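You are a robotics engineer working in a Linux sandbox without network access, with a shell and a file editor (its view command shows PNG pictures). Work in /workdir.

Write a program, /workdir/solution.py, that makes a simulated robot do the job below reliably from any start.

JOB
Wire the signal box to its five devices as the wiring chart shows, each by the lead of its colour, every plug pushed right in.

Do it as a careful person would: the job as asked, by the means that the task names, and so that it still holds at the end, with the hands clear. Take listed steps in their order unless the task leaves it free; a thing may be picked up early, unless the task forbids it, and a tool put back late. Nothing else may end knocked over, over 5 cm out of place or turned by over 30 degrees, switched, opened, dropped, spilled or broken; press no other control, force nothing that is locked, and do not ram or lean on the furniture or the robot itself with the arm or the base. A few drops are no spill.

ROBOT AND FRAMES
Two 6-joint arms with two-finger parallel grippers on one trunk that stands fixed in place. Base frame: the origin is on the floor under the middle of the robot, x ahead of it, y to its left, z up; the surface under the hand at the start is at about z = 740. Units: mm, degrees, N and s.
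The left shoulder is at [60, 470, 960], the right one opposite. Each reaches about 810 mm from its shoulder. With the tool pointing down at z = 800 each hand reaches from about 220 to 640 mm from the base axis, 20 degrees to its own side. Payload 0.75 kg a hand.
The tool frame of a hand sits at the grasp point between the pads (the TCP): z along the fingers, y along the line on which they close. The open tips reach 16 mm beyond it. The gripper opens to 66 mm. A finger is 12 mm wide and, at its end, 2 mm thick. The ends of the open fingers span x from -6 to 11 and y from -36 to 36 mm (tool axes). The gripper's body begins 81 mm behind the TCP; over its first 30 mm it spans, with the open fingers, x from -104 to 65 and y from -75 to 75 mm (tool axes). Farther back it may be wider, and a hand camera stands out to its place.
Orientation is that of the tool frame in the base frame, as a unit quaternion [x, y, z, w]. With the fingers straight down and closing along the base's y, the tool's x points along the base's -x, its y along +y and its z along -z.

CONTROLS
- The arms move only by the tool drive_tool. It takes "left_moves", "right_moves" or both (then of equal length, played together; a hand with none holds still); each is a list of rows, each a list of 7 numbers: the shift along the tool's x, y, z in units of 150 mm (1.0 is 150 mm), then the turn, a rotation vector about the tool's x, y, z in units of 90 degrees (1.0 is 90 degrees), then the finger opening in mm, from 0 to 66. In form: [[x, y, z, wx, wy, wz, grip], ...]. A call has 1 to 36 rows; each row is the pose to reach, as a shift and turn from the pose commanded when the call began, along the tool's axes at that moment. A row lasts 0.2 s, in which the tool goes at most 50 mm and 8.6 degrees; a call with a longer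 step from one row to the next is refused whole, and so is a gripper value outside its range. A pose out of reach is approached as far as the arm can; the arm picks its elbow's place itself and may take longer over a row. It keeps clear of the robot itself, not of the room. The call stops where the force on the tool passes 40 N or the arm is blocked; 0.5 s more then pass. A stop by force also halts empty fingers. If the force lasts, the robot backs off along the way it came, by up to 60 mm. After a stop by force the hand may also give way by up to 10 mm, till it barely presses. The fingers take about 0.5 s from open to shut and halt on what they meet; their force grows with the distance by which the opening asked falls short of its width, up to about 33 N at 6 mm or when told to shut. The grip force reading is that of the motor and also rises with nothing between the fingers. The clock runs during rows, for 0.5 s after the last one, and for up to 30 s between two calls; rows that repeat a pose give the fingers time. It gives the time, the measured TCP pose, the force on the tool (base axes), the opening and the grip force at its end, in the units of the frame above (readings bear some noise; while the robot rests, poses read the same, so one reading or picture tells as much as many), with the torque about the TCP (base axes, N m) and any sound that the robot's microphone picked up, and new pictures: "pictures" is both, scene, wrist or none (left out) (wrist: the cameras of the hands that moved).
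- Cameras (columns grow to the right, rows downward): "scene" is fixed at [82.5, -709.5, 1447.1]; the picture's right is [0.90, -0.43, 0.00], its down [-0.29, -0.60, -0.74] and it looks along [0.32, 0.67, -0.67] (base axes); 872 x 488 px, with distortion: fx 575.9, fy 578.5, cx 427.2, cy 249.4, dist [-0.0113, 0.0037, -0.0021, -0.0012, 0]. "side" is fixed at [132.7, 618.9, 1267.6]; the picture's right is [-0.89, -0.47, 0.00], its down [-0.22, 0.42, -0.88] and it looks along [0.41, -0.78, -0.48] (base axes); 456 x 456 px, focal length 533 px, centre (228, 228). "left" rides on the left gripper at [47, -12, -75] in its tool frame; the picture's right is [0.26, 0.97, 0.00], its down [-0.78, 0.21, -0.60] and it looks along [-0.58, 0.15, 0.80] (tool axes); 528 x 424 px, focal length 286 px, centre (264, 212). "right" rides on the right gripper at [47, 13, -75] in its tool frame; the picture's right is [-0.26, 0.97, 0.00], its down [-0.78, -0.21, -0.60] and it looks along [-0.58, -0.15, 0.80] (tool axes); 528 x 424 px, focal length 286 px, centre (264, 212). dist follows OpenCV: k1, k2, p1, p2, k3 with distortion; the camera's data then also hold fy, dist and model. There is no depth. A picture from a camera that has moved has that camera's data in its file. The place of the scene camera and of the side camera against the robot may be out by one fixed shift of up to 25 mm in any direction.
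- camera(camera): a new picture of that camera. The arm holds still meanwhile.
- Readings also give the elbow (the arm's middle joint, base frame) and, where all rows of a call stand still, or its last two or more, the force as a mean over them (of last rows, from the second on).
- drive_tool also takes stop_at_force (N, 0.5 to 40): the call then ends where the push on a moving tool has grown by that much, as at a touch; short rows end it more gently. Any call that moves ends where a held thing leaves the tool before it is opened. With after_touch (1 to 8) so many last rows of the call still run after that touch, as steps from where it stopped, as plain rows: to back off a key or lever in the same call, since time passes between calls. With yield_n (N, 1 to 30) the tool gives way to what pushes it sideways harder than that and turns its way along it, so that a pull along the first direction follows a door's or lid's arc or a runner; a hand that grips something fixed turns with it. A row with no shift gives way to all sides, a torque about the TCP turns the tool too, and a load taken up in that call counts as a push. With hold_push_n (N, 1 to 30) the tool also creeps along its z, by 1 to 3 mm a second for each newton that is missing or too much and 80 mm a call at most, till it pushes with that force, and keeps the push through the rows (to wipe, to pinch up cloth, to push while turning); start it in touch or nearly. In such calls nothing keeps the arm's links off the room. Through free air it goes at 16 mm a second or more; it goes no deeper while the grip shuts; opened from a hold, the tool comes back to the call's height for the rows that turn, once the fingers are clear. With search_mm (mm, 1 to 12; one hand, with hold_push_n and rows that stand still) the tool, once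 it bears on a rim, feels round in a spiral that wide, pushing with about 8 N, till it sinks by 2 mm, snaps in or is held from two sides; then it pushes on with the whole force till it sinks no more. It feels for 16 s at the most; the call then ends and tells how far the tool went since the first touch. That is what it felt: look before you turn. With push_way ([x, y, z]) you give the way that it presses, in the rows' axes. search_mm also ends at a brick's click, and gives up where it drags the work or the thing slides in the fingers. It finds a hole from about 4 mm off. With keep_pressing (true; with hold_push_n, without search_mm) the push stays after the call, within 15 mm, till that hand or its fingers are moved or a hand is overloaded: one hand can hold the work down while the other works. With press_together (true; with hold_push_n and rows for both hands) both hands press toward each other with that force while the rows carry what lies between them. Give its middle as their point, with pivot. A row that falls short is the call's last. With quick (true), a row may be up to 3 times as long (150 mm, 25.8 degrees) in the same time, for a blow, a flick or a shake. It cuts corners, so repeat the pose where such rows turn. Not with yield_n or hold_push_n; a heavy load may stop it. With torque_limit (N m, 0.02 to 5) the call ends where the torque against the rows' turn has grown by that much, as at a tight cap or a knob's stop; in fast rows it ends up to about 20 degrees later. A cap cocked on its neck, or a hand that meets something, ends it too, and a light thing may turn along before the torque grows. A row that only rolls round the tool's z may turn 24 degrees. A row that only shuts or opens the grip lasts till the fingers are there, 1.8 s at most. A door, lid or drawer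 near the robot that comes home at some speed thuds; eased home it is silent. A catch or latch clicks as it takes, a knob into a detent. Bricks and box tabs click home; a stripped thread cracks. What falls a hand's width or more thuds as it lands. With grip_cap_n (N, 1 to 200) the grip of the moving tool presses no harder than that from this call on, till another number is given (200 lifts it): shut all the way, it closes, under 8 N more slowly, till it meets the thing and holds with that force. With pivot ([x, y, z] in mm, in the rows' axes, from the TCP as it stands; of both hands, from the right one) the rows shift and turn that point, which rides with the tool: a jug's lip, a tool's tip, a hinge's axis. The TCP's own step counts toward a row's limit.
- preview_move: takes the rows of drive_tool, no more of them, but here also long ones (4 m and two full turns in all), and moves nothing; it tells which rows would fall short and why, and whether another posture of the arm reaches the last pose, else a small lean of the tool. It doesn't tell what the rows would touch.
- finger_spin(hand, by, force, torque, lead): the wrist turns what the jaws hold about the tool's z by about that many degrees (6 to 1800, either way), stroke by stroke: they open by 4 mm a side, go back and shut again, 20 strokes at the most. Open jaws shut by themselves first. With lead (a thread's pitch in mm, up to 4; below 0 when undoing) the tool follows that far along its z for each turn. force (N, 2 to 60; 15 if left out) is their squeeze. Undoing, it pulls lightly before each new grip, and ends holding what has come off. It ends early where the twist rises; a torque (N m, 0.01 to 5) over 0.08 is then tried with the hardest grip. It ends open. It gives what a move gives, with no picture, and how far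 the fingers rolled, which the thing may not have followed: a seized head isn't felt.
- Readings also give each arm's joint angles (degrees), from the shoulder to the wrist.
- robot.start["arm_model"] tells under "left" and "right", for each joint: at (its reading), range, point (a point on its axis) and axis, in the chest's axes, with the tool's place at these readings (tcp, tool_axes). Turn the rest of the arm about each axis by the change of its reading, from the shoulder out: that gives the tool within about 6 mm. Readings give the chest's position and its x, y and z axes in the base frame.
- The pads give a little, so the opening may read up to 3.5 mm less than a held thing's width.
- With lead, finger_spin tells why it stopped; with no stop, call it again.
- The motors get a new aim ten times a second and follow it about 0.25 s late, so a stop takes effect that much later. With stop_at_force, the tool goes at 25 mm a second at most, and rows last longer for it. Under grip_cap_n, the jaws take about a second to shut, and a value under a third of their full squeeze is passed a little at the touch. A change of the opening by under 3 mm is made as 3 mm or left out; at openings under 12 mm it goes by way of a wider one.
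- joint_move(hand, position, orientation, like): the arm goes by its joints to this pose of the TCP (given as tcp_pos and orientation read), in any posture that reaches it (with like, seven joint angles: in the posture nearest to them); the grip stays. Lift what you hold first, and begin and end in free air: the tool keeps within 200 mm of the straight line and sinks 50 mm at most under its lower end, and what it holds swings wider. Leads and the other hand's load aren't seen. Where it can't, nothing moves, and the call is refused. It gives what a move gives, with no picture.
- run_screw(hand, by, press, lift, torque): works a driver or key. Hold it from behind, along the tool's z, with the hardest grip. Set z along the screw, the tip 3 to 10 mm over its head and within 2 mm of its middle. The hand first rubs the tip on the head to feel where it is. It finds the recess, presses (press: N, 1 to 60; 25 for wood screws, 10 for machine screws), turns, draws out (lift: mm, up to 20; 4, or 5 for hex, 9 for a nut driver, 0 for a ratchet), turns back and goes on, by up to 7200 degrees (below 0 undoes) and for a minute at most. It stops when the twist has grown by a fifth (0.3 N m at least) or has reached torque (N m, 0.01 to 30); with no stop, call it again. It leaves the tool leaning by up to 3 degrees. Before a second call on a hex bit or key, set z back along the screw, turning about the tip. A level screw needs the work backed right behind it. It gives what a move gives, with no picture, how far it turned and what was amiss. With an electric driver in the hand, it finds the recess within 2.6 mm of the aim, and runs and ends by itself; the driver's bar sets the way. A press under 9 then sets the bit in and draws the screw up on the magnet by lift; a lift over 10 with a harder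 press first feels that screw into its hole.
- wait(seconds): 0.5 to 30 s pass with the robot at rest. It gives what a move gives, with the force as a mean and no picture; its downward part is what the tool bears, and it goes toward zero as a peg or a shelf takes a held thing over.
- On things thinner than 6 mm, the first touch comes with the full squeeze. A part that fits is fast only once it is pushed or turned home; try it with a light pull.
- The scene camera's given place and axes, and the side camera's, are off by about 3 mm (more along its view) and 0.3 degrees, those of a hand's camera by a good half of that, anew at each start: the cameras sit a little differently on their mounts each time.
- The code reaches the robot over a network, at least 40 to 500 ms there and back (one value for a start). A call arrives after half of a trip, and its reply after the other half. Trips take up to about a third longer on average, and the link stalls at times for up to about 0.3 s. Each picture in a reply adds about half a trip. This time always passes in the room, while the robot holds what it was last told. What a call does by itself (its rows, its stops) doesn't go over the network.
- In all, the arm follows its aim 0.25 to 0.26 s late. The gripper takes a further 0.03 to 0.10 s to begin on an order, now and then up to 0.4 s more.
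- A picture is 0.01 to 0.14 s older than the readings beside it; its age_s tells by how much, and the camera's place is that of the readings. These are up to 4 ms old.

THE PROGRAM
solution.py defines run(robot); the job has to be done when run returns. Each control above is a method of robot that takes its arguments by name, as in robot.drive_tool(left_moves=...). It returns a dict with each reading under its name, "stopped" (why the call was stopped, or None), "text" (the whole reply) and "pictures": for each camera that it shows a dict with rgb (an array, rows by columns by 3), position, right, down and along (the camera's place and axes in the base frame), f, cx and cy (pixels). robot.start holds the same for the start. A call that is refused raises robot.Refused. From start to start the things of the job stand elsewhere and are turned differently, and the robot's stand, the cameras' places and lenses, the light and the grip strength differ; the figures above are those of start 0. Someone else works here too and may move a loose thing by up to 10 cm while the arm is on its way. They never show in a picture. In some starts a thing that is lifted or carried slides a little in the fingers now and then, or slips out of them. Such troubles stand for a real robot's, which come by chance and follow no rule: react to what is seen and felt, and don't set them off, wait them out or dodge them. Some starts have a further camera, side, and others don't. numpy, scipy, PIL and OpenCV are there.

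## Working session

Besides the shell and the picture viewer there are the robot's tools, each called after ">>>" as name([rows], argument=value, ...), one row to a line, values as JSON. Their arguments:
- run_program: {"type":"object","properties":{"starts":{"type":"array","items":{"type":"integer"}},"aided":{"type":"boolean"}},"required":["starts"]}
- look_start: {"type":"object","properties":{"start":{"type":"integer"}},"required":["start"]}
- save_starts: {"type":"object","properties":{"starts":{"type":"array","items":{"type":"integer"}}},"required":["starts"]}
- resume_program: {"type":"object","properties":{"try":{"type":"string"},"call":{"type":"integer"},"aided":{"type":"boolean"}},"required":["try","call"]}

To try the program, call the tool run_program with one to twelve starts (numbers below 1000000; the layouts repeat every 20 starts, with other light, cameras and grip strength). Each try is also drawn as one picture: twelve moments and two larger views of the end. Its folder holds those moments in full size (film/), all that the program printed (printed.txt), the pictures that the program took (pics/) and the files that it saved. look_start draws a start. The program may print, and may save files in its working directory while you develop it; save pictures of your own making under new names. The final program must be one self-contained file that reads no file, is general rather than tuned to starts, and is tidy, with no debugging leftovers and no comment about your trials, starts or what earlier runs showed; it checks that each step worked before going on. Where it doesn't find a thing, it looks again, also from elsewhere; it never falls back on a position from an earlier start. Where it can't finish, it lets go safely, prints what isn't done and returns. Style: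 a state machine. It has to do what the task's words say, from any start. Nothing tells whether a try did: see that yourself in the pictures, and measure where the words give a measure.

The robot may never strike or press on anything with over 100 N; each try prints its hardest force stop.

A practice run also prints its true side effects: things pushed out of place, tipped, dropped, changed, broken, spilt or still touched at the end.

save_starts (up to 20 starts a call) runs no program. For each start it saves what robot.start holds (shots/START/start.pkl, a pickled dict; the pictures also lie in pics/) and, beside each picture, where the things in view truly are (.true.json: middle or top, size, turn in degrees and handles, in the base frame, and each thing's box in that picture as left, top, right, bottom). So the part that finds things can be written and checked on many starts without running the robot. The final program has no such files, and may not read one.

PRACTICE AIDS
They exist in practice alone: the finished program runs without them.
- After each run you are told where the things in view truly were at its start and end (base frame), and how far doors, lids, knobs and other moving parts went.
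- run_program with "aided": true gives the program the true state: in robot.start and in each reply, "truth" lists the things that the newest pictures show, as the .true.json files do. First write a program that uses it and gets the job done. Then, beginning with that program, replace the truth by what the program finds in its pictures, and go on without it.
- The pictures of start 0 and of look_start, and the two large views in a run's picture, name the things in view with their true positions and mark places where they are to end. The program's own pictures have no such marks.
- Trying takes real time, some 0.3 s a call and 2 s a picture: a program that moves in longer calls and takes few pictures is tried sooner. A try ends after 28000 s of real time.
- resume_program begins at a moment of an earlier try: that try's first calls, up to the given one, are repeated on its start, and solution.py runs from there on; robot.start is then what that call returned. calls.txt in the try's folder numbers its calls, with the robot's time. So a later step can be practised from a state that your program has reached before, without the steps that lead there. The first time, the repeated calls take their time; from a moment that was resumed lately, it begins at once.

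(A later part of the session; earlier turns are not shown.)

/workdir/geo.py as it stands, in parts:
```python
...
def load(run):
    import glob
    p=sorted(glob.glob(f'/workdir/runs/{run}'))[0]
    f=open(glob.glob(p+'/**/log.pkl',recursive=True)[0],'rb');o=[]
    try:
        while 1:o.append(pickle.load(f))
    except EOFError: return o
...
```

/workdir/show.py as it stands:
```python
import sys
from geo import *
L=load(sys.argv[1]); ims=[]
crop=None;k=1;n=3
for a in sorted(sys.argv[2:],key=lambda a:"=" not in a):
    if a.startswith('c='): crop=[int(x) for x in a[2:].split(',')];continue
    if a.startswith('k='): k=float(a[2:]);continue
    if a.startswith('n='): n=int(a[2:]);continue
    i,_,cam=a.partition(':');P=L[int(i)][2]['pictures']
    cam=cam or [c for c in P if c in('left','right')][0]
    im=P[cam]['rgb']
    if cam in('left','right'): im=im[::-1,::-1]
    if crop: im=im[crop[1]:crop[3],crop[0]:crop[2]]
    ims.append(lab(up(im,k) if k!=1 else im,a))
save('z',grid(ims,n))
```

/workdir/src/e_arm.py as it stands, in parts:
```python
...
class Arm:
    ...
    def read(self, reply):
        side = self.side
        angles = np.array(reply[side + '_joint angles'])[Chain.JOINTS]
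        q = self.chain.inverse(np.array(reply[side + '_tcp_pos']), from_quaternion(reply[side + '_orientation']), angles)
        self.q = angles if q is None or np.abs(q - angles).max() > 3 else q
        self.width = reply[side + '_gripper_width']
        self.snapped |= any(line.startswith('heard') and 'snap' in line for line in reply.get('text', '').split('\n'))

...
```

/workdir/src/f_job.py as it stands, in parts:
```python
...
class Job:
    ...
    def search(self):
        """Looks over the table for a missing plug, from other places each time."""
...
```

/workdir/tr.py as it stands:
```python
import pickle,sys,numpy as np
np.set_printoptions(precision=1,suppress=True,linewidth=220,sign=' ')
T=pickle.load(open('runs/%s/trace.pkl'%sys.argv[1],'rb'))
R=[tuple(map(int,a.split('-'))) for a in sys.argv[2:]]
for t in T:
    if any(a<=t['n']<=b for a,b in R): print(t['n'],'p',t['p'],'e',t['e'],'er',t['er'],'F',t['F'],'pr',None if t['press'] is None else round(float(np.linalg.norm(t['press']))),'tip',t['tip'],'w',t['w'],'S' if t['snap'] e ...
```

>>> run_program(starts=[6,18,19,10,8], aided=true)

```text
start 6: the program ran to its end; ended at 649 s after 387 calls; force stops 0; side effects: none; picture: runs/018_start6/film.png
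truly, at the start (base frame, mm): green lead middle [345.0, 233.0, 743.0]; green plug middle [476.0, 202.0, 748.0], turned -117.0 degrees; green plug middle [446.0, 144.0, 748.0], turned -117.0 degrees; yellow lead middle [356.0, 77.0, 743.0]; yellow plug middle [490.0, 67.0, 748.0], turned -109.0 degrees; yellow plug middle [469.0, 4.0, 748.0], turned -109.0 degrees; blue lead middle [305.0, -237.0, 743.0]; blue plug middle [438.0, -221.0, 748.0], turned -97.0 degrees; blue plug middle [430.0, -286.0, 748.0], turned -97.0 degrees; orange lead middle [331.0, -24.0, 743.0]; orange plug middle [463.0, -47.0, 748.0], turned -114.0 degrees; orange plug middle [436.0, -107.0, 748.0], turned -114.0 degrees; red lead middle [275.0, -402.0, 743.0]; red plug middle [389.0, -331.0, 748.0], turned -72.0 degrees; red plug middle [409.0, -393.0, 748.0], turned -72.0 degrees; wiring chart middle [746.0, -106.0, 908.0], turned -89.0 degrees
truly, at the end (base frame, mm): green lead middle [406.0, 9.0, 762.0]; green plug middle [533.0, 60.0, 782.0], turned -91.0 degrees; green plug middle [533.0, -40.0, 782.0], turned -91.0 degrees; yellow lead middle [425.0, 14.0, 761.0]; yellow plug middle [533.0, 150.0, 782.0], turned -90.0 degrees; yellow plug middle [533.0, -120.0, 782.0], turned -90.0 degrees; blue lead middle [414.0, -185.0, 762.0]; blue plug middle [533.0, -80.0, 782.0], turned -90.0 degrees; blue plug middle [533.0, -290.0, 782.0], turned -90.0 degrees; orange lead middle [409.0, -282.0, 761.0]; orange plug middle [533.0, -200.0, 782.0], turned -90.0 degrees; orange plug middle [533.0, -365.0, 782.0], turned -90.0 degrees; red lead middle [425.0, -300.0, 767.0]; red plug middle [533.0, -160.0, 783.0], turned -89.0 degrees; red plug middle [533.0, -440.0, 782.0], turned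 -91.0 degrees
END 10 388 calls

start 18: the program ran to its end; ended at 624 s after 351 calls; force stops 0; side effects: none; picture: runs/018_start18/film.png
truly, at the start (base frame, mm): green lead middle [354.0, 81.0, 745.0]; green plug middle [460.0, 155.0, 748.0], turned -76.0 degrees; green plug middle [493.0, 94.0, 748.0], turned -70.0 degrees; yellow lead middle [352.0, 45.0, 744.0]; yellow plug middle [481.0, 27.0, 748.0], turned -111.0 degrees; yellow plug middle [469.0, -23.0, 748.0], turned -107.0 degrees; blue lead middle [347.0, -257.0, 743.0]; blue plug middle [482.0, -259.0, 748.0], turned -105.0 degrees; blue plug middle [465.0, -323.0, 748.0], turned -105.0 degrees; orange lead middle [332.0, -113.0, 743.0]; orange plug middle [466.0, -95.0, 748.0], turned -97.0 degrees; orange plug middle [458.0, -161.0, 748.0], turned -97.0 degrees; red lead middle [297.0, -465.0, 743.0]; red plug middle [397.0, -374.0, 748.0], turned -62.0 degrees; red plug middle [428.0, -432.0, 748.0], turned -62.0 degrees
truly, at the end (base frame, mm): green lead middle [444.0, 62.0, 768.0]; green plug middle [533.0, 60.0, 782.0], turned -90.0 degrees; green plug middle [532.0, -39.0, 782.0], turned -94.0 degrees; yellow lead middle [432.0, 12.0, 763.0]; yellow plug middle [533.0, 150.0, 783.0], turned -89.0 degrees; yellow plug middle [533.0, -120.0, 782.0], turned -91.0 degrees; blue lead middle [422.0, -209.0, 764.0]; blue plug middle [532.0, -80.0, 782.0], turned -89.0 degrees; blue plug middle [533.0, -290.0, 782.0], turned -91.0 degrees; orange lead middle [416.0, -256.0, 764.0]; orange plug middle [533.0, -200.0, 782.0], turned -90.0 degrees; orange plug middle [533.0, -365.0, 782.0], turned -90.0 degrees; red lead middle [432.0, -280.0, 768.0]; red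 plug middle [533.0, -160.0, 782.0], turned -90.0 degrees; red plug middle [533.0, -440.0, 782.0], turned -90.0 degrees
END 10 352 calls

start 19: the program ran to its end; ended at 1019 s after 532 calls; force stops 1, the hardest at 40 N; side effects: none; picture: runs/018_start19/film.png
truly, at the start (base frame, mm): green lead middle [271.0, -7.0, 743.0]; green plug middle [368.0, 86.0, 748.0], turned -60.0 degrees; green plug middle [401.0, 28.0, 748.0], turned -60.0 degrees; yellow lead middle [377.0, 102.0, 747.0]; yellow plug middle [505.0, 63.0, 748.0], turned -126.0 degrees; yellow plug middle [467.0, 9.0, 748.0], turned -126.0 degrees; blue lead middle [324.0, -283.0, 743.0]; blue plug middle [429.0, -200.0, 748.0], turned -66.0 degrees; blue plug middle [456.0, -260.0, 748.0], turned -69.0 degrees; orange lead middle [302.0, -131.0, 743.0]; orange plug middle [430.0, -90.0, 748.0], turned -86.0 degrees; orange plug middle [434.0, -155.0, 748.0], turned -86.0 degrees; red lead middle [285.0, -323.0, 745.0]; red plug middle [414.0, -360.0, 748.0], turned -120.0 degrees; red plug middle [382.0, -417.0, 748.0], turned -119.0 degrees
truly, at the end (base frame, mm): green lead middle [406.0, 6.0, 761.0]; green plug middle [533.0, 60.0, 782.0], turned -91.0 degrees; green plug middle [533.0, -40.0, 782.0], turned -90.0 degrees; yellow lead middle [424.0, 11.0, 769.0]; yellow plug middle [533.0, 150.0, 782.0], turned -90.0 degrees; yellow plug middle [533.0, -120.0, 782.0], turned -90.0 degrees; blue lead middle [414.0, -183.0, 760.0]; blue plug middle [533.0, -80.0, 782.0], turned -90.0 degrees; blue plug middle [533.0, -289.0, 782.0], turned -92.0 degrees; orange lead middle [409.0, -282.0, 762.0]; orange plug middle [533.0, -200.0, 783.0], turned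 -90.0 degrees; orange plug middle [533.0, -365.0, 782.0], turned -90.0 degrees; red lead middle [425.0, -300.0, 765.0]; red plug middle [533.0, -160.0, 782.0], turned -89.0 degrees; red plug middle [533.0, -440.0, 782.0], turned -91.0 degrees
END 10 533 calls

start 10: the program ran to its end; ended at 664 s after 328 calls; force stops 0; side effects: none; picture: runs/018_start10/film.png
truly, at the start (base frame, mm): green lead middle [354.0, 142.0, 745.0]; green plug middle [460.0, 226.0, 748.0], turned -67.0 degrees; green plug middle [485.0, 167.0, 748.0], turned -60.0 degrees; yellow lead middle [332.0, 121.0, 745.0]; yellow plug middle [468.0, 96.0, 748.0], turned -111.0 degrees; yellow plug middle [431.0, 32.0, 748.0], turned -116.0 degrees; blue lead middle [287.0, -305.0, 744.0]; blue plug middle [391.0, -220.0, 748.0], turned -69.0 degrees; blue plug middle [421.0, -282.0, 748.0], turned -65.0 degrees; orange lead middle [371.0, -11.0, 743.0]; orange plug middle [505.0, -14.0, 748.0], turned -105.0 degrees; orange plug middle [488.0, -77.0, 748.0], turned -105.0 degrees; red lead middle [282.0, -318.0, 746.0]; red plug middle [405.0, -371.0, 748.0], turned -128.0 degrees; red plug middle [366.0, -424.0, 748.0], turned -129.0 degrees
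truly, at the end (base frame, mm): green lead middle [406.0, 13.0, 760.0]; green plug middle [533.0, 60.0, 782.0], turned -91.0 degrees; green plug middle [533.0, -40.0, 781.0], turned -91.0 degrees; yellow lead middle [424.0, 14.0, 765.0]; yellow plug middle [533.0, 150.0, 782.0], turned -90.0 degrees; yellow plug middle [533.0, -120.0, 782.0], turned -90.0 degrees; blue lead middle [430.0, -222.0, 759.0]; blue plug middle [533.0, -80.0, 782.0], turned -89.0 degrees; blue plug middle [532.0, -290.0, 782.0], turned -90.0 degrees; orange lead middle [409.0, -283.0, 763.0]; orange plug middle [533.0, -200.0, 781.0], turned -91.0 degrees; orange plug middle [533.0, -365.0, 782.0], turned -91.0 degrees; red lead middle [429.0, -286.0, 765.0]; red plug middle [533.0, -160.0, 782.0], turned -135.0 degrees; red plug middle [533.0, -440.0, 782.0], turned 109.0 degrees
END 10 329 calls

start 8: the program ran to its end; ended at 815 s after 504 calls; force stops 0; side effects: none; picture: runs/018_start8/film.png
truly, at the start (base frame, mm): green lead middle [273.0, 16.0, 743.0]; green plug middle [393.0, 76.0, 748.0], turned -78.0 degrees; green plug middle [407.0, 12.0, 748.0], turned -78.0 degrees; yellow lead middle [372.0, -32.0, 744.0]; yellow plug middle [475.0, 51.0, 748.0], turned -64.0 degrees; yellow plug middle [504.0, -9.0, 748.0], turned -64.0 degrees; blue lead middle [350.0, -351.0, 743.0]; blue plug middle [433.0, -245.0, 748.0], turned -55.0 degrees; blue plug middle [473.0, -297.0, 748.0], turned -52.0 degrees; orange lead middle [353.0, -162.0, 743.0]; orange plug middle [451.0, -70.0, 748.0], turned -61.0 degrees; orange plug middle [483.0, -127.0, 748.0], turned -61.0 degrees; red lead middle [275.0, -386.0, 745.0]; red plug middle [397.0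, -326.0, 748.0], turned -75.0 degrees; red plug middle [408.0, -388.0, 748.0], turned -78.0 degrees; wiring chart middle [762.0, -132.0, 908.0], turned -91.0 degrees
truly, at the end (base frame, mm): green lead middle [417.0, 3.0, 761.0]; green plug middle [533.0, -40.0, 782.0], turned -90.0 degrees; green plug middle [533.0, 60.0, 783.0], turned -91.0 degrees; yellow lead middle [424.0, 18.0, 761.0]; yellow plug middle [533.0, 150.0, 782.0], turned -90.0 degrees; yellow plug middle [534.0, -120.0, 782.0], turned -90.0 degrees; blue lead middle [424.0, -201.0, 762.0]; blue plug middle [533.0, -80.0, 782.0], turned -175.0 degrees; blue plug middle [533.0, -290.0, 782.0], turned -91.0 degrees; orange lead middle [423.0, -245.0, 762.0]; orange plug middle [534.0, -200.0, 782.0], turned -90.0 degrees; orange plug middle [534.0, -365.0, 782.0], turned -90.0 degrees; red lead middle [425.0, -300.0, 765.0]; red plug middle [533.0, -160.0, 781.0], turned -89.0 degrees; red plug middle [534.0, -440.0, 782.0], turned -91.0 degrees
END 10 505 calls
```

```bash
cd /workdir; cat > odd.py <<'E'
"""the states of a run that are not part of a plain first-time success"""
import sys,re,glob
for run in sys.argv[1:]:
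  for f in sorted(glob.glob('runs/%s*/states.txt'%run)):
    print('==',f[5:-11]);S=[l for l in open(f).read().split('\n') if l]
    k=0
    while k<len(S):
        w=[l[6:].split()[0] if not l.strip().startswith(('gap','END')) else 'gap' for l in S[k:k+10]]
        if w==['choose','approach','plan','grasp','carry','aim','feel','push','gap','release'] and '> choose' in S[k+9] and 'snap True' in S[k+7] and not 'None' in S[k+8]:
            c=int(re.search(r'(\d+)c',S[k+6]).group(1));pin=re.search(r'own \S+(.*)',S[k+1]).group(1);wd=float(S[k+3].split()[-1])
            ang=[float(x) for x in re.findall(r'\[(.*?)\]',S[k+5])[-1].split()]
            if c>20 or 'CROSS' in pin or int(re.search(r'\[ *(\d+)',pin).group(1))>7 or wd>16.8 or max(map(abs,ang))>6: print('  ok',S[k+1][:6],re.search(r'\w+->\w+',S[k+1]).group(0),pin,'w',wd,ang,'feel',c)
            k+=10;continue
        l=S[k];k+=1
        if re.search(r'choose .*> approach|carry  .*> aim|lay_down .*> let_go|let_go .*> choose|survey|learn_wiring|release .*> choose',l) or re.match(r' +gap \S+ (-|0\.)',l): continue
        print(re.sub(r' +',' ',re.sub(r' +\d+\.\ds',' ',l))[:150])
E
python odd.py 018
```

```text
== 018_start10
 9 r choose 0c > search 4
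 10 r search 1c > choose 
 60 r choose 0c > search 5
 64 r search 4c > choose 
  ok  65 r  orange->5  pinch [ 0  0  0  0] w 14.7 [-0.1, 16.1, 2.1] feel 6
 93 l approach 2c > plan yellow->3 [ 429 34] -26 own 0.99 pinch [ 0 0 0 0]
 93 l plan 0c > grasp tilt 20 where -9.5 spot [400. -10.] -34
102 l grasp 9c > lay_down w 14.7
139 l approach 2c > choose 
139 l choose 0c > search 1
140 l search 1c > choose 
167 l approach 1c > choose 
167 l choose 0c > peer green->CHUCK [ 377 89] 57 own 0.26 UNSURE pinch [ 0 0 0 0]
169 l peer 2c > choose 
  ok 221 r  red->4  pinch [  1  85   0  61] w 14.7 [-0.0, 6.4, 0.3] feel 5
271 r approach 1c > plan yellow->DOOR [ 496 5] 37 own 0.99 pinch [ 0 29 0 67]
271 r plan 0c > grasp tilt 20 where 7.5 spot [ 430. 40.] 34
280 r grasp 9c > lay_down w 15.0
314 l choose 0c > inspect 
325 r inspect 11c > None 
END ['1', '2', '3', '4', '5', 'AIR', 'CHUCK', 'DOOR', 'LAMP', 'STOP']
== 018_start18
  ok  59 r  red->4  pinch [ 0  0  0  0] w 15.0 [-0.0, 0.3, 1.7] feel 30
108 r approach 1c > choose 
135 r approach 1c > choose 
218 l approach 1c > choose 
246 r approach 2c > plan yellow->DOOR [ 507 9] 38 own 0.98 pinch [ 0 0 0 0]
246 r plan 0c > grasp tilt 24 where -9.5 spot [ 370. 120.] 34
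257 r grasp 11c > lay_down w 14.8
  ok 267 l  yellow->DOOR  pinch [ 0  0  0  0] w 14.8 [0.0, 12.4, -0.5] feel 5
293 r approach 2c > plan blue->2 [ 514 -251] -14 own 0.98 pinch [ 0 0 0 0]
293 r plan 0c > grasp tilt 20 where -45.0 spot [ 450. -350.] -34
304 r grasp 11c > lay_down w 2.6
337 r choose 0c > inspect 
348 l inspect 11c > None 
END ['1', '2', '3', '4', '5', 'AIR', 'CHUCK', 'DOOR', 'LAMP', 'STOP']
== 018_start19
 9 r choose 0c > search 1
 11 l search 2c > choose 
 38 r approach 1c > plan blue->2 [ 434 -201] 24 own 0.98 pinch [ 0 0 0 0]
 38 r plan 0c > grasp tilt 20 where -9.5 roll 0.0
 47 r grasp 9c > carry w 15.2
 50 r aim 2c > feel hole [ 0. 0.] held [-11. 0.6 13.6] [ 0. -0.3 0.5]
 62 r feel 12c > push tip [ 5.6 0.9 -0.6] F [-15.5 -6.9 0. ] snap False
 64 r push 2c > release tip [10.1 0.5 -0.6] F [-18.6 -5.1 -1.3] snap True
 gap 2 1.0
 68 r release 4c > regrasp 
 75 r regrasp 7c > push w 15.2
 81 r push 6c > release tip [ 10.9 0.2 0.5] F [-30.8 -2. 5.6] snap False
118 r approach 1c > choose 
145 r approach 1c > plan blue->AIR [ 502 -278] -24 own 0.98 pinch [ 0 0 0 0]
145 r plan 0c > grasp tilt 20 where -9.5 roll 0.0
154 r grasp 9c > carry w 15.2
157 r aim 2c > feel hole [ 0.1 0.1] held [-11.1 0.6 14.6] [ 0. -0.1 1.4]
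199 r feel 42c > aim tip [ 2. 0.4 1.2] F [-2.6 5.9 -9.1] snap False
202 r aim 3c > feel hole [ 0. 0.] held [-10.8 0.4 14.3] [-0. 0.4 1.6]
286 r feel 84c > aim tip [ 0.7 -2.5 -1.6] F [-8.5 2.2 -5.8] snap False
289 r aim 3c > put_aside hole [ 0. 0.] held [-10.6 0.5 14.8] [-0. 4.7 1.2]
291 r put_aside 2c > lay_down 
300 r approach 1c > choose 
  ok 326 r  green->1  CROSSED pinch [  0   0  43   0] w 15.2 [0.0, -0.3, -0.0] feel 24
375 l approach 2c > choose 
376 l approach 1c > plan green->CHUCK [ 376 90] 58 own 0.87 AHEAD pinch [ 0 105 0 57]
376 l plan 0c > grasp tilt 20 where -9.5 spot [ 450. 180.] 34
385 l grasp 9c > lay_down w 15.2
394 l approach 1c > plan yellow->3 [ 460 18] -52 own 0.98 pinch [ 0 0 0 21]
394 l plan 0c > grasp tilt 20 where -9.5 spot [360. -60.] -34
403 l grasp 9c > lay_down w 15.2
  ok 438 r  yellow->3  CROSSED pinch [ 0  0  5  3] w 15.2 [-0.0, -0.0, -1.0] feel 6
466 l approach 2c > choose 
518 r choose 0c > inspect 
529 l inspect 11c > None 
END ['1', '2', '3', '4', '5', 'AIR', 'CHUCK', 'DOOR', 'LAMP', 'STOP']
== 018_start6
 61 r approach 1c > choose 
  ok  62 r  orange->5  pinch [ 0  0  0  0] w 14.8 [-0.0, -0.2, 0.2] feel 42
124 l approach 2c > plan yellow->3 [ 472 5] -18 own 0.98 pinch [ 0 0 0 0]
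124 l plan 0c > grasp tilt 20 where -9.5 spot [440. -40.] -34
133 l grasp 9c > lay_down w 14.8
246 r approach 2c > plan blue->2 [ 442 -219] 3 own 0.65 CROSSED pinch [ 56 75 64 75]
246 r plan 0c > tug 
258 r tug 12c > let_go at [ 359.7 -226.9 748. ] w 3.1
263 r approach 1c > plan red->4 [ 390 -329] 16 own 0.69 CROSSED pinch [ 144 92 83 62]
263 r plan 0c > tug 
275 r tug 12c > let_go at [ 311. -353.8 748. ] w 2.7
343 r approach 1c > choose 
  ok 344 r  red->4  CROSSED pinch [ 0  0  0  0] w 14.8 [-0.0, -1.0, -0.4] feel 6
373 r choose 0c > inspect 
384 l inspect 11c > None 
END ['1', '2', '3', '4', '5', 'AIR', 'CHUCK', 'DOOR', 'LAMP', 'STOP']
== 018_start8
112 r approach 1c > plan green->1 [ 402 11] 13 own 0.96 AHEAD pinch [ 14 56 65 59]
112 r plan 0c > grasp tilt 20 where -9.5 spot [ 350. 110.] 34
122 r grasp 10c > lay_down w 14.9
183 r approach 1c > choose 
185 l approach 2c > choose 
186 l approach 1c > plan yellow->DOOR [ 457 62] 55 own 0.98 pinch [ 9 81 0 61]
186 l plan 0c > grasp tilt 13 where 7.5 spot [ 420. 90.] 34
195 grasp TROUBLE Trouble('the left arm was stopped in row 6 (left hand): the held thing left the tool; the commanded pose is now the measured one')
196 l recover 1c > let_go 
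202 r approach 2c > plan red->STOP [ 489 -408] -42 own 0.97 pinch [ 0 0 1 16]
202 r plan 0c > grasp tilt 20 where -31.0 spot [ 450. -440.] -34
213 r grasp 11c > lay_down w 2.2
248 l approach 2c > plan yellow->DOOR [ 462 60] 50 own 0.98 pinch [ 11 64 0 32]
248 l plan 0c > grasp tilt 20 where 7.5 spot [ 430. 90.] 34
257 l grasp 9c > lay_down w 15.2
292 r approach 2c > choose 
293 r approach 1c > plan green->CHUCK [ 488 34] 44 own 0.95 pinch [ 0 0 11 0]
293 r plan 0c > grasp tilt 30 where -9.5 roll 20.0
302 r grasp 9c > carry w 14.9
305 r aim 2c > feel hole [ 0. -0.1] held [-10.8 0.7 18.9] [-0.1 5.4 4.3]
310 r feel 5c > push tip [ 5.6 -2.6 -0.9] F [-4.6 1.4 2.9] snap False
316 r push 6c > aim tip [ 6.4 -2.5 -0.7] F [-19. 5.9 -3.9] snap False
319 r aim 3c > feel hole [ 0. 0.] held [-11.4 -0.6 19.9] [-0. 2.8 0.9]
324 r feel 5c > push tip [ 6.7 -5.3 -0.8] F [-0.1 6.4 -3.5] snap False
330 r push 6c > release tip [ 7. -5.5 -0.7] F [-23.6 0.4 -7. ] snap False
 gap CHUCK None
335 r approach 1c > plan blue->2 [ 452 -213] 31 own 0.91 CROSSED pinch [ 58 53 66 53]
335 r plan 0c > tug 
347 r tug 12c > let_go at [ 332.8 -319.5 748. ] w 3.4
  ok 353 l  green->CHUCK  CROSSED pinch [  0   0  56   0] w 14.9 [-0.0, 0.8, 0.8] feel 5
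381 r approach 2c > plan blue->2 [ 370 -243] 43 own 0.98 CROSSED pinch [ 68 56 66 67]
381 r plan 0c > grasp tilt 13 where -31.0 spot [ 350. -200.] 34
392 r grasp 11c > lay_down w 3.7
401 r approach 1c > choose 
402 r approach 1c > plan blue->2 [ 334 -207] 88 own 0.94 pinch [ 0 73 0 77]
402 r plan 0c > grasp tilt 20 where -9.5 roll 0.0
411 r grasp 9c > carry w 14.9
414 r aim 2c > put_aside hole [-0.1 -0.1] held [-12.8 -0.3 9. ] [-1. 33. 12.7]
416 r put_aside 2c > lay_down 
  ok 425 r  blue->2  pinch [  0   4   0  54] w 14.9 [-0.1, 15.9, 1.8] feel 5
450 r choose 0c > inspect 
 gap LAMP 2.0
452 r inspect 2c > regrasp 
459 r regrasp 7c > push w 15.2
465 r push 6c > release tip [12.2 -0.3 -0.4] F [-30.2 -1. -7.1] snap False
469 r choose 0c > inspect 
 gap 5 1.4
473 r inspect 4c > regrasp 
480 r regrasp 7c > push w 15.2
486 r push 6c > release tip [12.1 -0.4 -0.6] F [-33.2 -6.1 5.4] snap False
490 r choose 0c > inspect 
501 l inspect 11c > None 
END ['1', '2', '3', '4', '5', 'AIR', 'CHUCK', 'DOOR', 'LAMP', 'STOP']
```

```bash
cd /workdir && python tr.py 018_start19 155-200 | cut -c1-150 | awk '/pr 11|pr 6/ || NR<8'; python tr.py 018_start8 303-330 | cut -c1-150; python - <<'E'
from geo import *
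for run,ids,col in (('018_start19',(145,156,157,201,202,289),'blue'),('018_start8',(293,305,319,334),'green'),('018_start10',(324,),'red'),('018_start8',(500,495),'blue')):
    L=load(run)
    for i in ids: print(run,i,[(x['centre'],x.get('tilt'),x.get('turn')) for x in L[i][2].get('truth',[]) if x['name']==col+' plug'])
print([x for x in L[0][2]['truth'] if x['name']=='blue plug'][0])
E
python show.py 018_start19 145 157 202 n=3; cp v/z.png v/z1.png; python show.py 018_start8 305 319 334 n=3; python -c "
import cv2,numpy as np
cv2.imwrite('v/z.png',np.vstack([cv2.imread('v/z1.png'),cv2.imread('v/z.png')]))"
```

```text
155 p [ 472.4 -292.   827.9] e [ 0.6 -0.1  2.2] er [-0.3 -0.1 -0.3] F [ 6.   3.8 -2.4] pr None tip [-39.4 149.7  37.2] w 15.2 
156 p [ 476.4 -304.   824.9] e [-1.3 -0.4 -2.5] er [-0.2  0.2 -0.2] F [ 1.1  0.9  2.5] pr None tip [-37.4 137.5  29.2] w 15.2 
157 p [ 486.4 -292.   792.9] e [-0.5  0.3 -1.6] er [-0.1  0.7  0.1] F [-6.  -3.1  3. ] pr None tip [-26.6 150.4  -2.2] w 15.2 
158 p [ 497.2 -288.5  792. ] e [ 0.9  0.9 -0.4] er [-0.1  0.4  0. ] F [-6.6 -2.9  1.2] pr None tip [-14.2   4.6  -0.7] w 15.2 
159 p [ 503.2 -290.   792. ] e [ 0.7  0.2 -0.3] er [-0.1  0.3  0.1] F [-7.  -3.1  0.6] pr None tip [-8.4  2.5 -0.5] w 15.2 
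160 p [ 508.2 -291.2  792. ] e [-0.1  0.3 -0.3] er [-0.1  0.3  0. ] F [-6.4 -3.2  1.1] pr None tip [-4.2  1.3 -0.5] w 15.2 
161 p [ 515.2 -293.   792. ] e [-1.1  1.5  0.4] er [-0.   0.4  0.1] F [-6.6 -1.9  1.9] pr None tip [ 1.8  0.8  0.1] w 15.2 
162 p [ 515.  -292.2  792. ] e [-0.1  0.2  0.5] er [-0.1  0.3  0.2] F [-3.2  3.6  0.6] pr 6 tip [ 2.6  0.4  0.3] w 15.2 
163 p [ 515.8 -292.2  792. ] e [-0.3  0.1  0.1] er [ 0.1  0.1  0.5] F [-8.5  1.2  0.2] pr 11 tip [ 3.3  0.5  0. ] w 15.2 
168 p [ 513.8 -292.6  790.4] e [-0.8 -0.4 -0. ] er [-0.1  0.5 -0.1] F [-10.8  -0.7   5.1] pr 6 tip [ 0.7 -0.9 -1.9] w 15.2 
169 p [ 513.9 -292.6  790.4] e [-0.8 -0.3 -0.2] er [-0.1  0.5 -0.2] F [-17.5  -1.5   6.3] pr 11 tip [ 0.8 -0.8 -2.1] w 15.2 
174 p [ 514.6 -292.6  793.6] e [-0.7  0.9 -1.3] er [-0.1  0.3  0.4] F [ 1.8  6.  -7.4] pr 6 tip [ 1.7  0.7  0.1] w 15.2 
175 p [ 514.9 -292.6  793.6] e [-0.8  0.9 -1. ] er [-0.1  0.3  0.4] F [ -5.5   3.8 -10.6] pr 11 tip [ 1.9  0.7  0.4] w 15.2 
180 p [ 515.2 -293.4  792. ] e [-0.2  1.4  0.1] er [-0.1  0.1  0.4] F [-5.7  3.4  1.5] pr 6 tip [ 2.7  0.4  0. ] w 15.2 
181 p [ 515.9 -293.4  792. ] e [ 0.2  1.2 -0. ] er [ 0.1 -0.1  0.6] F [-8.8  2.7  0.7] pr 11 tip [ 4.   0.5  0.1] w 15.2 
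186 p [ 513.8 -291.   790.4] e [-0.8 -0.1 -0.7] er [-0.1  0.7 -0.1] F [-1.8  3.9 -4.1] pr 6 tip [ 0.6  1.  -2.8] w 15.2 
187 p [ 513.8 -291.   790.4] e [-0.9 -0.1 -0.5] er [ 0.   0.6 -0.3] F [-7.6  3.1 -6.1] pr 11 tip [ 0.7  0.9 -2.5] w 15.2 
192 p [ 514.7 -291.8  794.4] e [-0.5  0.3 -1. ] er [-0.3  0.4  0.2] F [ 4.7  7.  -7.8] pr 6 tip [ 1.9  0.8  1.2] w 15.2 
193 p [ 515.1 -291.8  794.4] e [-1.   0.2 -1.2] er [-0.2  0.4  0.3] F [-2.3  4.4 -9.4] pr 11 tip [ 1.8  0.8  0.9] w 15.2 
198 p [ 514.5 -293.4  793.2] e [-0.6  1.4 -0.2] er [ 0.1  0.4  0.5] F [ 3.4  7.1 -6.6] pr 6 tip [ 1.7  0.6  0.7] w 15.2 
199 p [ 514.9 -293.4  793.2] e [-0.6  1.2  0.2] er [ 0.1  0.3  0.6] F [-2.6  5.9 -9.1] pr 11 tip [ 2.   0.4  1.2] w 15.2 
303 p [ 465.    56.1  828.1] e [-0.4 -1.7  1. ] er [-0.3  0.   0.1] F [ -6.5 -11.2   0.7] pr None tip [-40.  -91.5  35.9] w 14.9 
304 p [ 469.    44.1  825.1] e [ 0.  -2.7 -4.5] er [-0.6  0.5  0.1] F [ 8.3 11.  -2.7] pr None tip [ -35.7 -104.7   27. ] w 14.9 
305 p [ 479.    56.1  793.1] e [-0.1  3.5  3.4] er [ 0.2 -0.1  0. ] F [ -7.1 -12.3   1.2] pr None tip [-25.8 -86.3   3.4] w 14.9 
306 p [ 486.7   61.4  790.8] e [-0.4  0.6 -0.2] er [-0.2  0.3  0.1] F [ -7.3 -13.3   3.1] pr None tip [-15.5   4.4  -0.4] w 14.9 
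307 p [ 492.7   59.9  790.8] e [ 1.   0.1  0.4] er [-0.1  0.2  0.2] F [ -7.1 -12.8   2.7] pr None tip [-8.1  2.5  0.2] w 14.9 
308 p [ 497.7   58.6  790.8] e [ 1.2 -0.1  0.2] er [-0.3  0.1  0.3] F [ -8.5 -12.3   1.6] pr None tip [-2.9  1.   0.1] w 14.9 
309 p [ 504.7   56.9  790.8] e [ 0.1  1.   0.5] er [-0.3  0.3  0.3] F [ -9.2 -13.7   1.9] pr None tip [ 3.   0.4  0.3] w 14.9 
310 p [ 505.7   57.6  790.8] e [ 1.7 -2.6 -0.7] er [-0.6  0.3  0.2] F [-4.6  1.4  2.9] pr 6 tip [ 5.6 -2.6 -0.9] w 14.9 
311 p [ 508.3   55.   789.8] e [-0.5  0.2  0.1] er [-0.1  0.2 -0. ] F [-1.4 15.  -0.9] pr 12 tip [ 6.1 -2.5 -1. ] w 14.9 
312 p [ 508.8   55.   789.8] e [-1.  -0.3  0.5] er [-0.2  0.4  0.1] F [-8.  11.7 -3.8] pr 16 tip [ 6.1 -2.9 -0.7] w 14.9 
313 p [ 508.8   55.   789.8] e [-0.9 -0.7  0.8] er [-0.7  0.4  0.4] F [-25.   -8.7   3.8] pr 20 tip [ 6.1 -3.2 -0.5] w 14.9 
314 p [ 508.8   55.   789.8] e [-0.7 -0.3  0.6] er [-0.2  0.5 -0. ] F [-19.5   3.7   3.1] pr 23 tip [ 6.3 -3.  -0.7] w 14.9 
315 p [ 509.    55.   789.8] e [-0.8 -0.2  0.5] er [-0.5  0.4  0.1] F [-31.3 -12.4   4.2] pr 26 tip [ 6.4 -2.8 -0.8] w 14.9 
316 p [ 509.1   55.   789.8] e [-0.9  0.2  0.5] er [-0.3  0.3 -0.1] F [-19.    5.9  -3.9] pr 29 tip [ 6.4 -2.5 -0.7] w 14.9 
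317 p [ 475.7   57.6  790.9] e [-1.7 -3.7 -5.6] er [-0.9  0.5  0.1] F [ 8.  13.4 -4.9] pr None tip [-27.8  -3.7  -5.9] w 14.9 
318 p [ 465.7   69.6  822.9] e [ 0.8  0.3 -0.9] er [-0.1  0.3  0.2] F [ 0.6  1.3 -4.1] pr None tip [-35.3  12.4  31. ] w 14.9 
319 p [ 475.7   57.6  790.9] e [ 0.4  0.1  5.8] er [ 0.   0.3  0.3] F [ 1.4  2.5  2.3] pr None tip [-25.7   0.3   5.7] w 14.9 
320 p [ 486.1   61.   792.2] e [ 0.2 -0.2 -0.5] er [-0.3  0.4 -0.1] F [ -8.6 -11.    2.3] pr None tip [-14.9   3.3  -0.7] w 14.9 
321 p [ 492.1   59.5  792.2] e [ 0.5  1.9  1. ] er [-0.   0.2  0. ] F [ -8.7 -12.2   2. ] pr None tip [-8.6  4.1  0.8] w 14.9 
322 p [ 497.1   58.3  792.2] e [-1.6 -2.4 -5.1] er [-0.9  0.8 -0.2] F [-3.6 -5.   1.3] pr None tip [-5.8 -1.7 -5.8] w 14.9 
323 p [ 504.1   56.5  792.2] e [-0.7 -0.4 -0.4] er [-0.4  0.5 -0.3] F [ -8.1 -11.9   3. ] pr None tip [ 2.2 -1.5 -0.8] w 14.9 
324 p [ 504.3   57.3  792.2] e [ 3.6 -4.7 -0.5] er [-0.5  0.4 -0.6] F [-0.1  6.4 -3.5] pr 6 tip [ 6.7 -5.3 -0.8] w 14.9 
325 p [ 508.9   52.   791.4] e [-0.7  0.4 -0. ] er [-0.2  0.3 -0.3] F [-2.8 13.2 -0.8] pr 12 tip [ 7.  -5.  -1.1] w 14.9 
326 p [ 509.1   52.   791.4] e [-1.   0.1 -0. ] er [-0.3  0.4 -0. ] F [-13.1   3.1  -2.3] pr 16 tip [ 7.  -5.2 -1.1] w 14.9 
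327 p [ 509.1   52.   791.4] e [-0.5  0.4 -0.6] er [ 0.   0.4 -0.2] F [-12.1  11.9  -3. ] pr 20 tip [ 7.4 -5.  -1.6] w 14.9 
328 p [ 509.5   52.   791.4] e [-1.1 -0.1 -0.6] er [-0.4  0.3  0.4] F [-16.5   7.7  -6.4] pr 23 tip [ 7.1 -5.1 -1.6] w 14.9 
329 p [ 509.3   52.   791.4] e [-0.9 -0.2 -0.4] er [-0.4  0.3  0.3] F [-18.4   6.   -5.8] pr 26 tip [ 7.1 -5.3 -1.4] w 14.9 
330 p [ 509.3   52.   791.4] e [-1.  -0.5  0.3] er [-0.5  0.4  0.4] F [-23.6   0.4  -7. ] pr 29 tip [ 7.  -5.5 -0.7] w 14.9 
018_start19 145 [([533.0, -80.0, 782.0], 91, None), ([497.0, -276.0, 748.0], 90, None)]
018_start19 156 [([533.0, -80.0, 782.0], 91, None), ([485.0, -302.0, 812.0], 90, None)]
018_start19 157 [([533.0, -80.0, 782.0], 91, None), ([496.0, -290.0, 781.0], 90, None)]
018_start19 201 [([533.0, -80.0, 782.0], 91, None), ([488.0, -279.0, 815.0], 89, None)]
018_start19 202 [([533.0, -80.0, 782.0], 91, None), ([496.0, -292.0, 780.0], 88, None)]
018_start19 289 [([533.0, -80.0, 782.0], 91, None), ([493.0, -293.0, 777.0], 86, None)]
018_start8 293 [([533.0, -40.0, 782.0], 90, None), ([487.0, 32.0, 750.0], 78, None)]
018_start8 305 [([533.0, -40.0, 782.0], 90, None), ([493.0, 64.0, 787.0], 81, None)]
018_start8 319 [([533.0, -40.0, 782.0], 90, None), ([491.0, 60.0, 788.0], 84, None)]
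018_start8 334 [([533.0, -40.0, 782.0], 90, None), ([522.0, 65.0, 749.0], 84, None)]
018_start10 324 [([533.0, -160.0, 782.0], 90, None), ([533.0, -440.0, 782.0], 89, None)]
018_start8 500 [([533.0, -80.0, 782.0], 91, None), ([533.0, -290.0, 782.0], 91, None)]
018_start8 495 [([533.0, -80.0, 782.0], 91, None), ([533.0, -290.0, 782.0], 91, None)]
{'name': 'blue plug', 'centre': [433.0, -245.0, 748.0], 'size': [16.0, 16.0, 45.0], 'yaw': -55.0, 'tilt': 90, 'foot_top_z': [740.0, 756.0]}
```

View /workdir/v/z.png

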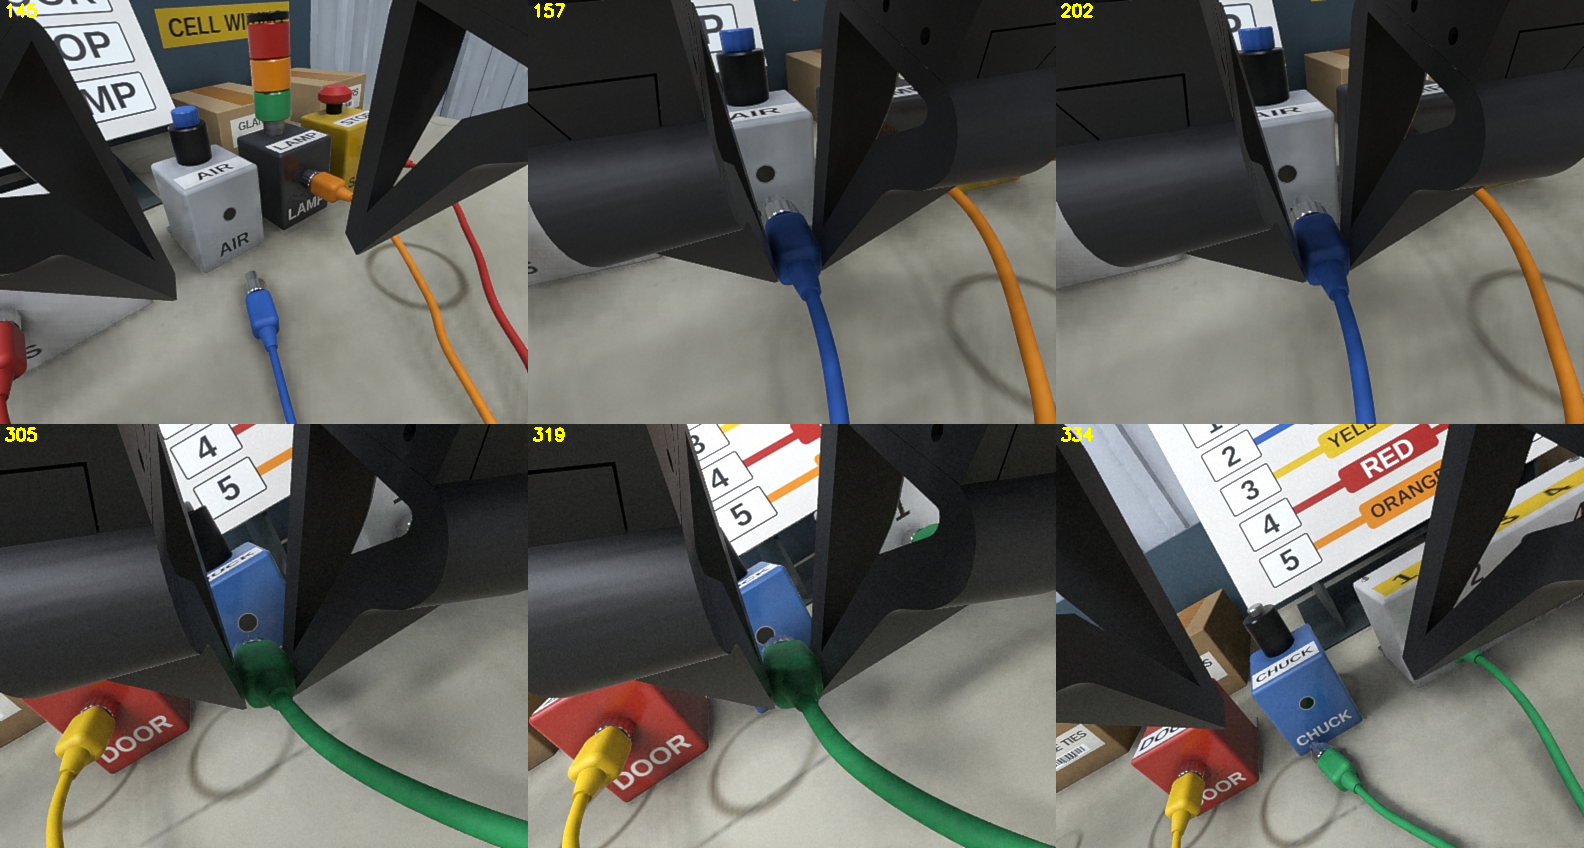

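```bash
cd /workdir && cat > fe.py <<'E'
"""probes of long feels: tip after the approach and after each press"""
import pickle,sys,re,glob,numpy as np
np.set_printoptions(precision=1,suppress=True,linewidth=220,sign=' ')
lim=int(sys.argv[1])
for d in sorted(sum((glob.glob('runs/%s*/states.txt'%r) for r in sys.argv[2:]),[])):
    try: T=pickle.load(open(d[:-10]+'trace.pkl','rb'))
    except: continue
    for l in open(d):
        m=re.match(r' *(\d+) (.) feel +(\d+)c',l)
        if m and int(m.group(3))>lim:
            b=int(m.group(1));ts=[t for t in T if b-int(m.group(3))<t['n']<=b];o=[]
            for i,t in enumerate(ts):
                if t['press'] is not None:
                    if ts[i-1]['press'] is None: o.append([ts[i-1]['tip'][0]])
                    o[-1].append(t['tip'][0])
                    if i+1==len(ts) or ts[i+1]['press'] is None: o[-1]='/'.join('%.1f'%x for x in o[-1])+'(%.1f,%.1f)'%tuple(t['tip'][1:])
            print(d[5:-11],b,m.group(2),ts[0]['socket'],' '.join(o))
E
python fe.py 8 018 015 | cut -c1-260
```

```text
015_start13 284 r 2 2.2/2.7/3.4(1.4,1.1) 1.6/1.5/1.6(-0.9,-1.0) 1.5/1.5/1.4(-0.6,0.7) 1.8/1.7/1.8(1.1,-1.7) 1.5/1.6/1.8(0.1,2.7) 1.6/1.7/1.6(-0.0,-3.4) 1.4/1.3/1.2(-2.1,1.1)
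015_start13 329 r 2 1.4/1.6/1.5(-0.0,0.1) 1.1/1.2/1.0(0.2,-2.0) 1.9/3.4/3.7(1.0,2.2) 1.1/1.5/1.6(-0.6,0.5) 1.1/1.1/1.4(-0.1,-0.8) 1.6/1.7/1.6(0.6,2.3) 1.8/3.5/5.9(1.0,1.8)
015_start13 418 l 1 1.3/1.5/2.3(-0.1,-0.2) 0.9/1.0/2.5(0.1,0.6) 1.0/0.7/0.6(0.0,-3.5) 2.1/3.8/6.2(0.3,0.3)
015_start15 82 r 2 1.7/2.1/3.0(0.7,0.6) 1.1/1.6/1.9(0.3,-1.2) 1.4/1.7/1.7(-0.4,1.5) 2.1/2.6/3.9(1.4,0.6) 1.4/1.6/1.9(-0.4,-2.0) 1.4/1.6/1.7(1.3,2.7) 2.1/4.5(1.7,-0.6)
015_start15 138 r 4 1.0/1.5/2.9(-0.1,0.4) 1.4/4.4(-0.0,-0.7)
015_start15 267 r LAMP -0.9/-0.9/-0.8(-0.7,-2.0) -0.4/-0.3/-0.3(-0.4,-2.6) 0.1/0.3/1.3(-0.7,-2.7) 0.3/0.7/1.4(-0.8,-1.0) 0.7/1.3/1.6(-0.8,-0.5) 0.8/1.1/1.8(-0.8,1.3) -1.4/-1.4/-1.3(0.9,-3.7)
015_start15 330 r LAMP -1.3/0.8/3.4(0.1,0.4) -1.4/-1.4/-1.1(-0.2,-3.5) 1.5/1.9/2.2(0.0,1.6) -1.4/-1.4/-1.5(0.2,-3.5) -1.2/-1.2/-1.0(1.8,-2.0) -1.0/-0.9/-0.9(-1.7,-0.6) -1.1/-1.1/-0.9(2.1,-2.0) 1.3/2.7/3.9(0.5,1.9) -1.5/-1.4/-1.3(-1.2,-3.3) -1.2/1.3/4.4(-0.3,4.
015_start17 36 r 2 1.7/2.5/2.8(1.0,1.1) 0.5/2.1/6.0(0.8,0.1)
015_start17 67 r 4 1.0/1.2/1.3(1.5,0.0) 1.5/3.8/5.8(1.4,-0.4)
015_start17 274 r STOP 1.7/2.2/3.2(-0.0,-0.3) 1.1/1.4/1.3(-0.2,0.7) 0.0/0.0/-0.0(-0.2,-2.8) -0.3/-0.3/-0.2(2.1,-1.0) 0.3/1.0/2.7(-0.6,-0.2) 0.1/0.1/0.2(1.4,-0.2) 1.1/1.3/1.3(-0.7,0.5)
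015_start18 115 r 4 -0.3/-0.3/-0.7(-0.2,-2.1) -0.6/-0.2/-0.2(-0.1,-1.5) -0.7/-0.8/-0.8(1.1,-2.0) -0.3/-0.3/-0.3(-0.2,-2.3) -1.1/-1.1/-0.6(1.1,-1.3) -0.4/-0.5/-0.5(0.1,-1.0) -1.4/-1.4/-1.3(3.3,1.0)
015_start18 202 r 4 0.1/-0.1/0.0(0.1,1.2) 0.6/1.1/1.0(-0.2,-2.8) 0.6/0.6/0.6(-0.8,-1.7) 0.3/0.3/0.2(1.8,0.0) 0.1/0.1/0.2(-0.2,0.4) -0.1/0.2/0.1(-0.2,1.5) 0.3/0.4/0.5(1.7,-3.1) -0.2/0.4/0.2(0.2,1.4) -0.2/-0.3/-0.2(2.8,2.5) 0.3/0.1/0.4(-2.3,-1.6) -0.0/0.1/0.1(-1
015_start18 333 l 1 1.5/1.7/2.2(0.2,-0.7) 1.8/3.6/6.2(0.4,0.6)
015_start18 510 r 4 1.4/1.8/1.9(0.4,0.4) 1.9/4.8(0.3,-0.2)
015_start19 43 r LAMP 1.6/1.9/3.0(-0.1,0.6) 0.4/0.4/0.4(0.1,-2.0) 1.8/2.7/5.3(-0.1,-0.2)
015_start19 74 r 1 2.2/2.6/2.5(0.2,0.2) 1.7/3.1/6.1(0.5,0.1)
015_start19 434 r 2 2.0/2.1/2.3(-0.1,-0.6) 2.2/3.1/5.3(1.0,1.7)
018_start18 101 r 4 2.0/2.5/2.7(0.0,-0.1) 1.8/1.6/2.5(0.6,1.4) 0.9/0.9/1.1(0.7,-2.7) 1.1/1.3/1.4(-0.7,-0.9) 1.8/3.9/7.1(0.9,-0.0)
018_start18 160 r 5 1.9/2.5/4.4(-0.1,-0.3) 1.8/4.1/4.7(-0.4,1.3)
018_start19 62 r 2 1.9/2.3/2.6(0.6,0.3) 1.5/3.0/5.6(0.9,-0.6)
018_start19 110 r 4 2.0/2.4/2.5(-0.2,0.0) 2.2/4.0/6.3(-0.2,-1.1)
018_start19 199 r AIR 1.8/2.6/3.3(0.5,0.0) 0.6/0.7/0.8(-0.8,-2.1) 1.4/1.7/1.9(0.7,0.4) 2.0/2.7/4.0(0.5,0.1) 0.6/0.6/0.7(0.9,-2.5) 1.5/1.9/1.8(0.8,0.9) 1.3/1.7/2.0(0.4,1.2)
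018_start19 286 r AIR 0.3/0.4/0.4(0.2,-2.1) 1.4/2.6/3.8(0.7,1.0) 0.4/0.6/0.6(-1.5,-1.8) 0.3/0.3/0.5(1.8,-2.9) 2.1/2.5/3.5(0.6,0.8) 1.3/1.8/1.8(0.6,1.2) 1.6/2.1/2.5(1.0,2.6) 0.7/0.7/0.8(-1.5,0.1) 0.1/0.1/0.2(1.8,-2.5) 0.3/0.3/0.4(0.4,-4.9) 0.6/0.6/0.7(2.5,-1.6)
018_start19 364 r 1 2.5/3.0/3.1(-0.1,0.4) 0.8/0.9/0.9(0.3,-2.8) 1.9/2.2/2.4(-0.3,1.0) 1.4/3.8/6.8(0.3,-0.2)
018_start6 116 r 5 2.0/2.3/2.4(-0.2,-0.8) 1.2/2.0/2.2(-0.0,0.5) 0.7/0.7/0.8(2.5,-1.8) 0.6/0.7/0.7(0.1,-2.7) 1.9/2.4/3.6(-0.4,0.7) 0.8/0.8/0.9(1.6,1.6) 2.6/3.1/6.2(-0.2,-0.5)
018_start6 335 r 2 2.4/2.5/2.5(0.2,0.7) 1.8/2.0/2.0(-0.6,-2.1) 2.8/3.7/5.7(0.5,0.4)
```

```bash
cd /workdir && cat > s3.py <<'E'
import glob,re,sys,collections,numpy as np
C=collections.defaultdict(list)
for d in sorted(sum((glob.glob('runs/%s_*/states.txt'%r) for r in sys.argv[1:]),[])):
    S=open(d).read().split('\n')
    for k,l in enumerate(S):
        m=re.search(r'(.) plan .*tilt (\S+) where \S+ roll (\S+)',l)
        if m and 'feel' in S[k+4]:
            s=re.search(r'->(\w+)',S[k-1]).group(1)
            C[s,m.group(1),int(m.group(2)),abs(float(m.group(3)))].append(int(re.search(r'(\d+)c',S[k+4]).group(1))+100*('snap True' not in S[k+5]))
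for k in sorted(C): print(k,len(C[k]),C[k])
E
python s3.py 013 014 015 018; grep -h survey runs/01[3458]*/states.txt | awk '{printf "%.0f ", $8}'; grep -h "gap" runs/018*/states.txt | awk '{a[$2]=a[$2]" "$3} END{for(k in a) print k,a[k]}'
```

```text
('1', 'l', 20, 20.0) 18 [36, 5, 5, 5, 6, 6, 6, 6, 6, 6, 6, 5, 6, 5, 112, 6, 6, 6]
('1', 'l', 24, 20.0) 1 [24]
('1', 'r', 20, 0.0) 4 [5, 112, 24, 6]
('1', 'r', 30, 0.0) 1 [106]
('2', 'r', 13, 0.0) 1 [17]
('2', 'r', 20, 0.0) 25 [5, 105, 12, 6, 105, 6, 105, 105, 11, 6, 5, 6, 6, 142, 142, 41, 6, 12, 6, 112, 5, 6, 12, 18, 5]
('3', 'r', 20, 0.0) 24 [6, 6, 6, 5, 105, 117, 6, 6, 6, 6, 6, 6, 5, 6, 5, 6, 105, 6, 6, 6, 5, 6, 5, 6]
('4', 'r', 13, 0.0) 7 [11, 142, 6, 142, 142, 30, 6]
('4', 'r', 20, 0.0) 19 [6, 5, 5, 6, 11, 6, 6, 6, 6, 6, 6, 11, 6, 12, 11, 6, 5, 12, 6]
('5', 'r', 20, 0.0) 26 [6, 6, 5, 6, 105, 6, 6, 6, 6, 12, 6, 105, 6, 6, 6, 6, 6, 5, 5, 5, 6, 6, 12, 5, 42, 6]
('AIR', 'r', 20, 0.0) 25 [12, 12, 6, 5, 6, 5, 6, 5, 6, 5, 6, 6, 6, 6, 6, 6, 6, 6, 5, 5, 6, 142, 6, 6, 6]
('CHUCK', 'l', 20, 0.0) 24 [24, 5, 6, 6, 6, 106, 105, 5, 6, 6, 5, 6, 5, 6, 6, 6, 6, 6, 5, 6, 6, 5, 5, 5]
('CHUCK', 'r', 30, 20.0) 1 [105]
('DOOR', 'l', 20, 0.0) 23 [6, 6, 6, 6, 6, 5, 6, 6, 6, 5, 6, 6, 6, 6, 6, 6, 5, 105, 6, 5, 6, 6, 6]
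('LAMP', 'r', 20, 0.0) 24 [142, 6, 5, 5, 6, 6, 6, 111, 5, 5, 6, 6, 6, 6, 142, 6, 6, 6, 18, 5, 6, 6, 5, 6]
('STOP', 'r', 13, 20.0) 2 [142, 6]
('STOP', 'r', 20, 0.0) 22 [6, 5, 6, 6, 6, 6, 24, 6, 5, 5, 6, 6, 6, 5, 6, 142, 6, 5, 6, 6, 6, 6]
547 540 539 542 543 541 541 537 543 541 544 548 548 542 545 541 541 546 541 549 542 541 550 546 540 4  -1.4 -1.2 -1.1 -0.7 -0.4 -0.5 -1.9 -2.2 -0.0 0.3
5  0.0 -0.2 -1.3 -0.1 -1.9 -1.6 -0.9 -1.7 -1.1 1.4 -1.2 -0.8
CHUCK  -1.3 -1.5 -1.3 -1.4 -1.8 -2.2 -2.0 -1.7 None -1.7 -1.8
1  -1.1 0.1 -1.5 -0.9 -1.9 -1.3 -1.5 -1.4 -1.4 -1.0
LAMP  -1.6 -1.3 -1.0 -1.4 -0.6 -1.3 -1.6 -1.4 -1.0 2.0 -1.4 -1.2 -1.2
2  -1.5 -1.4 -0.2 -0.1 1.0 -0.7 -0.5 -1.3 -1.8 -1.0 -0.7
DOOR  -0.7 -0.5 -1.5 -1.6 -0.1 0.2 -1.0 -0.7 -1.0 -0.6
STOP  -1.8 -1.7 -1.0 -1.1 -1.1 -1.1 -1.0 -1.1 -1.1 -1.5 -1.1 -1.3
AIR  -0.3 -0.3 -0.2 -0.4 -0.5 -0.4 -1.7 -1.4 -0.6 -0.6 -0.6
3  -1.5 -1.3 -0.4 0.0 -1.0 -0.9 -0.7 -1.8 -1.1 -1.1
```

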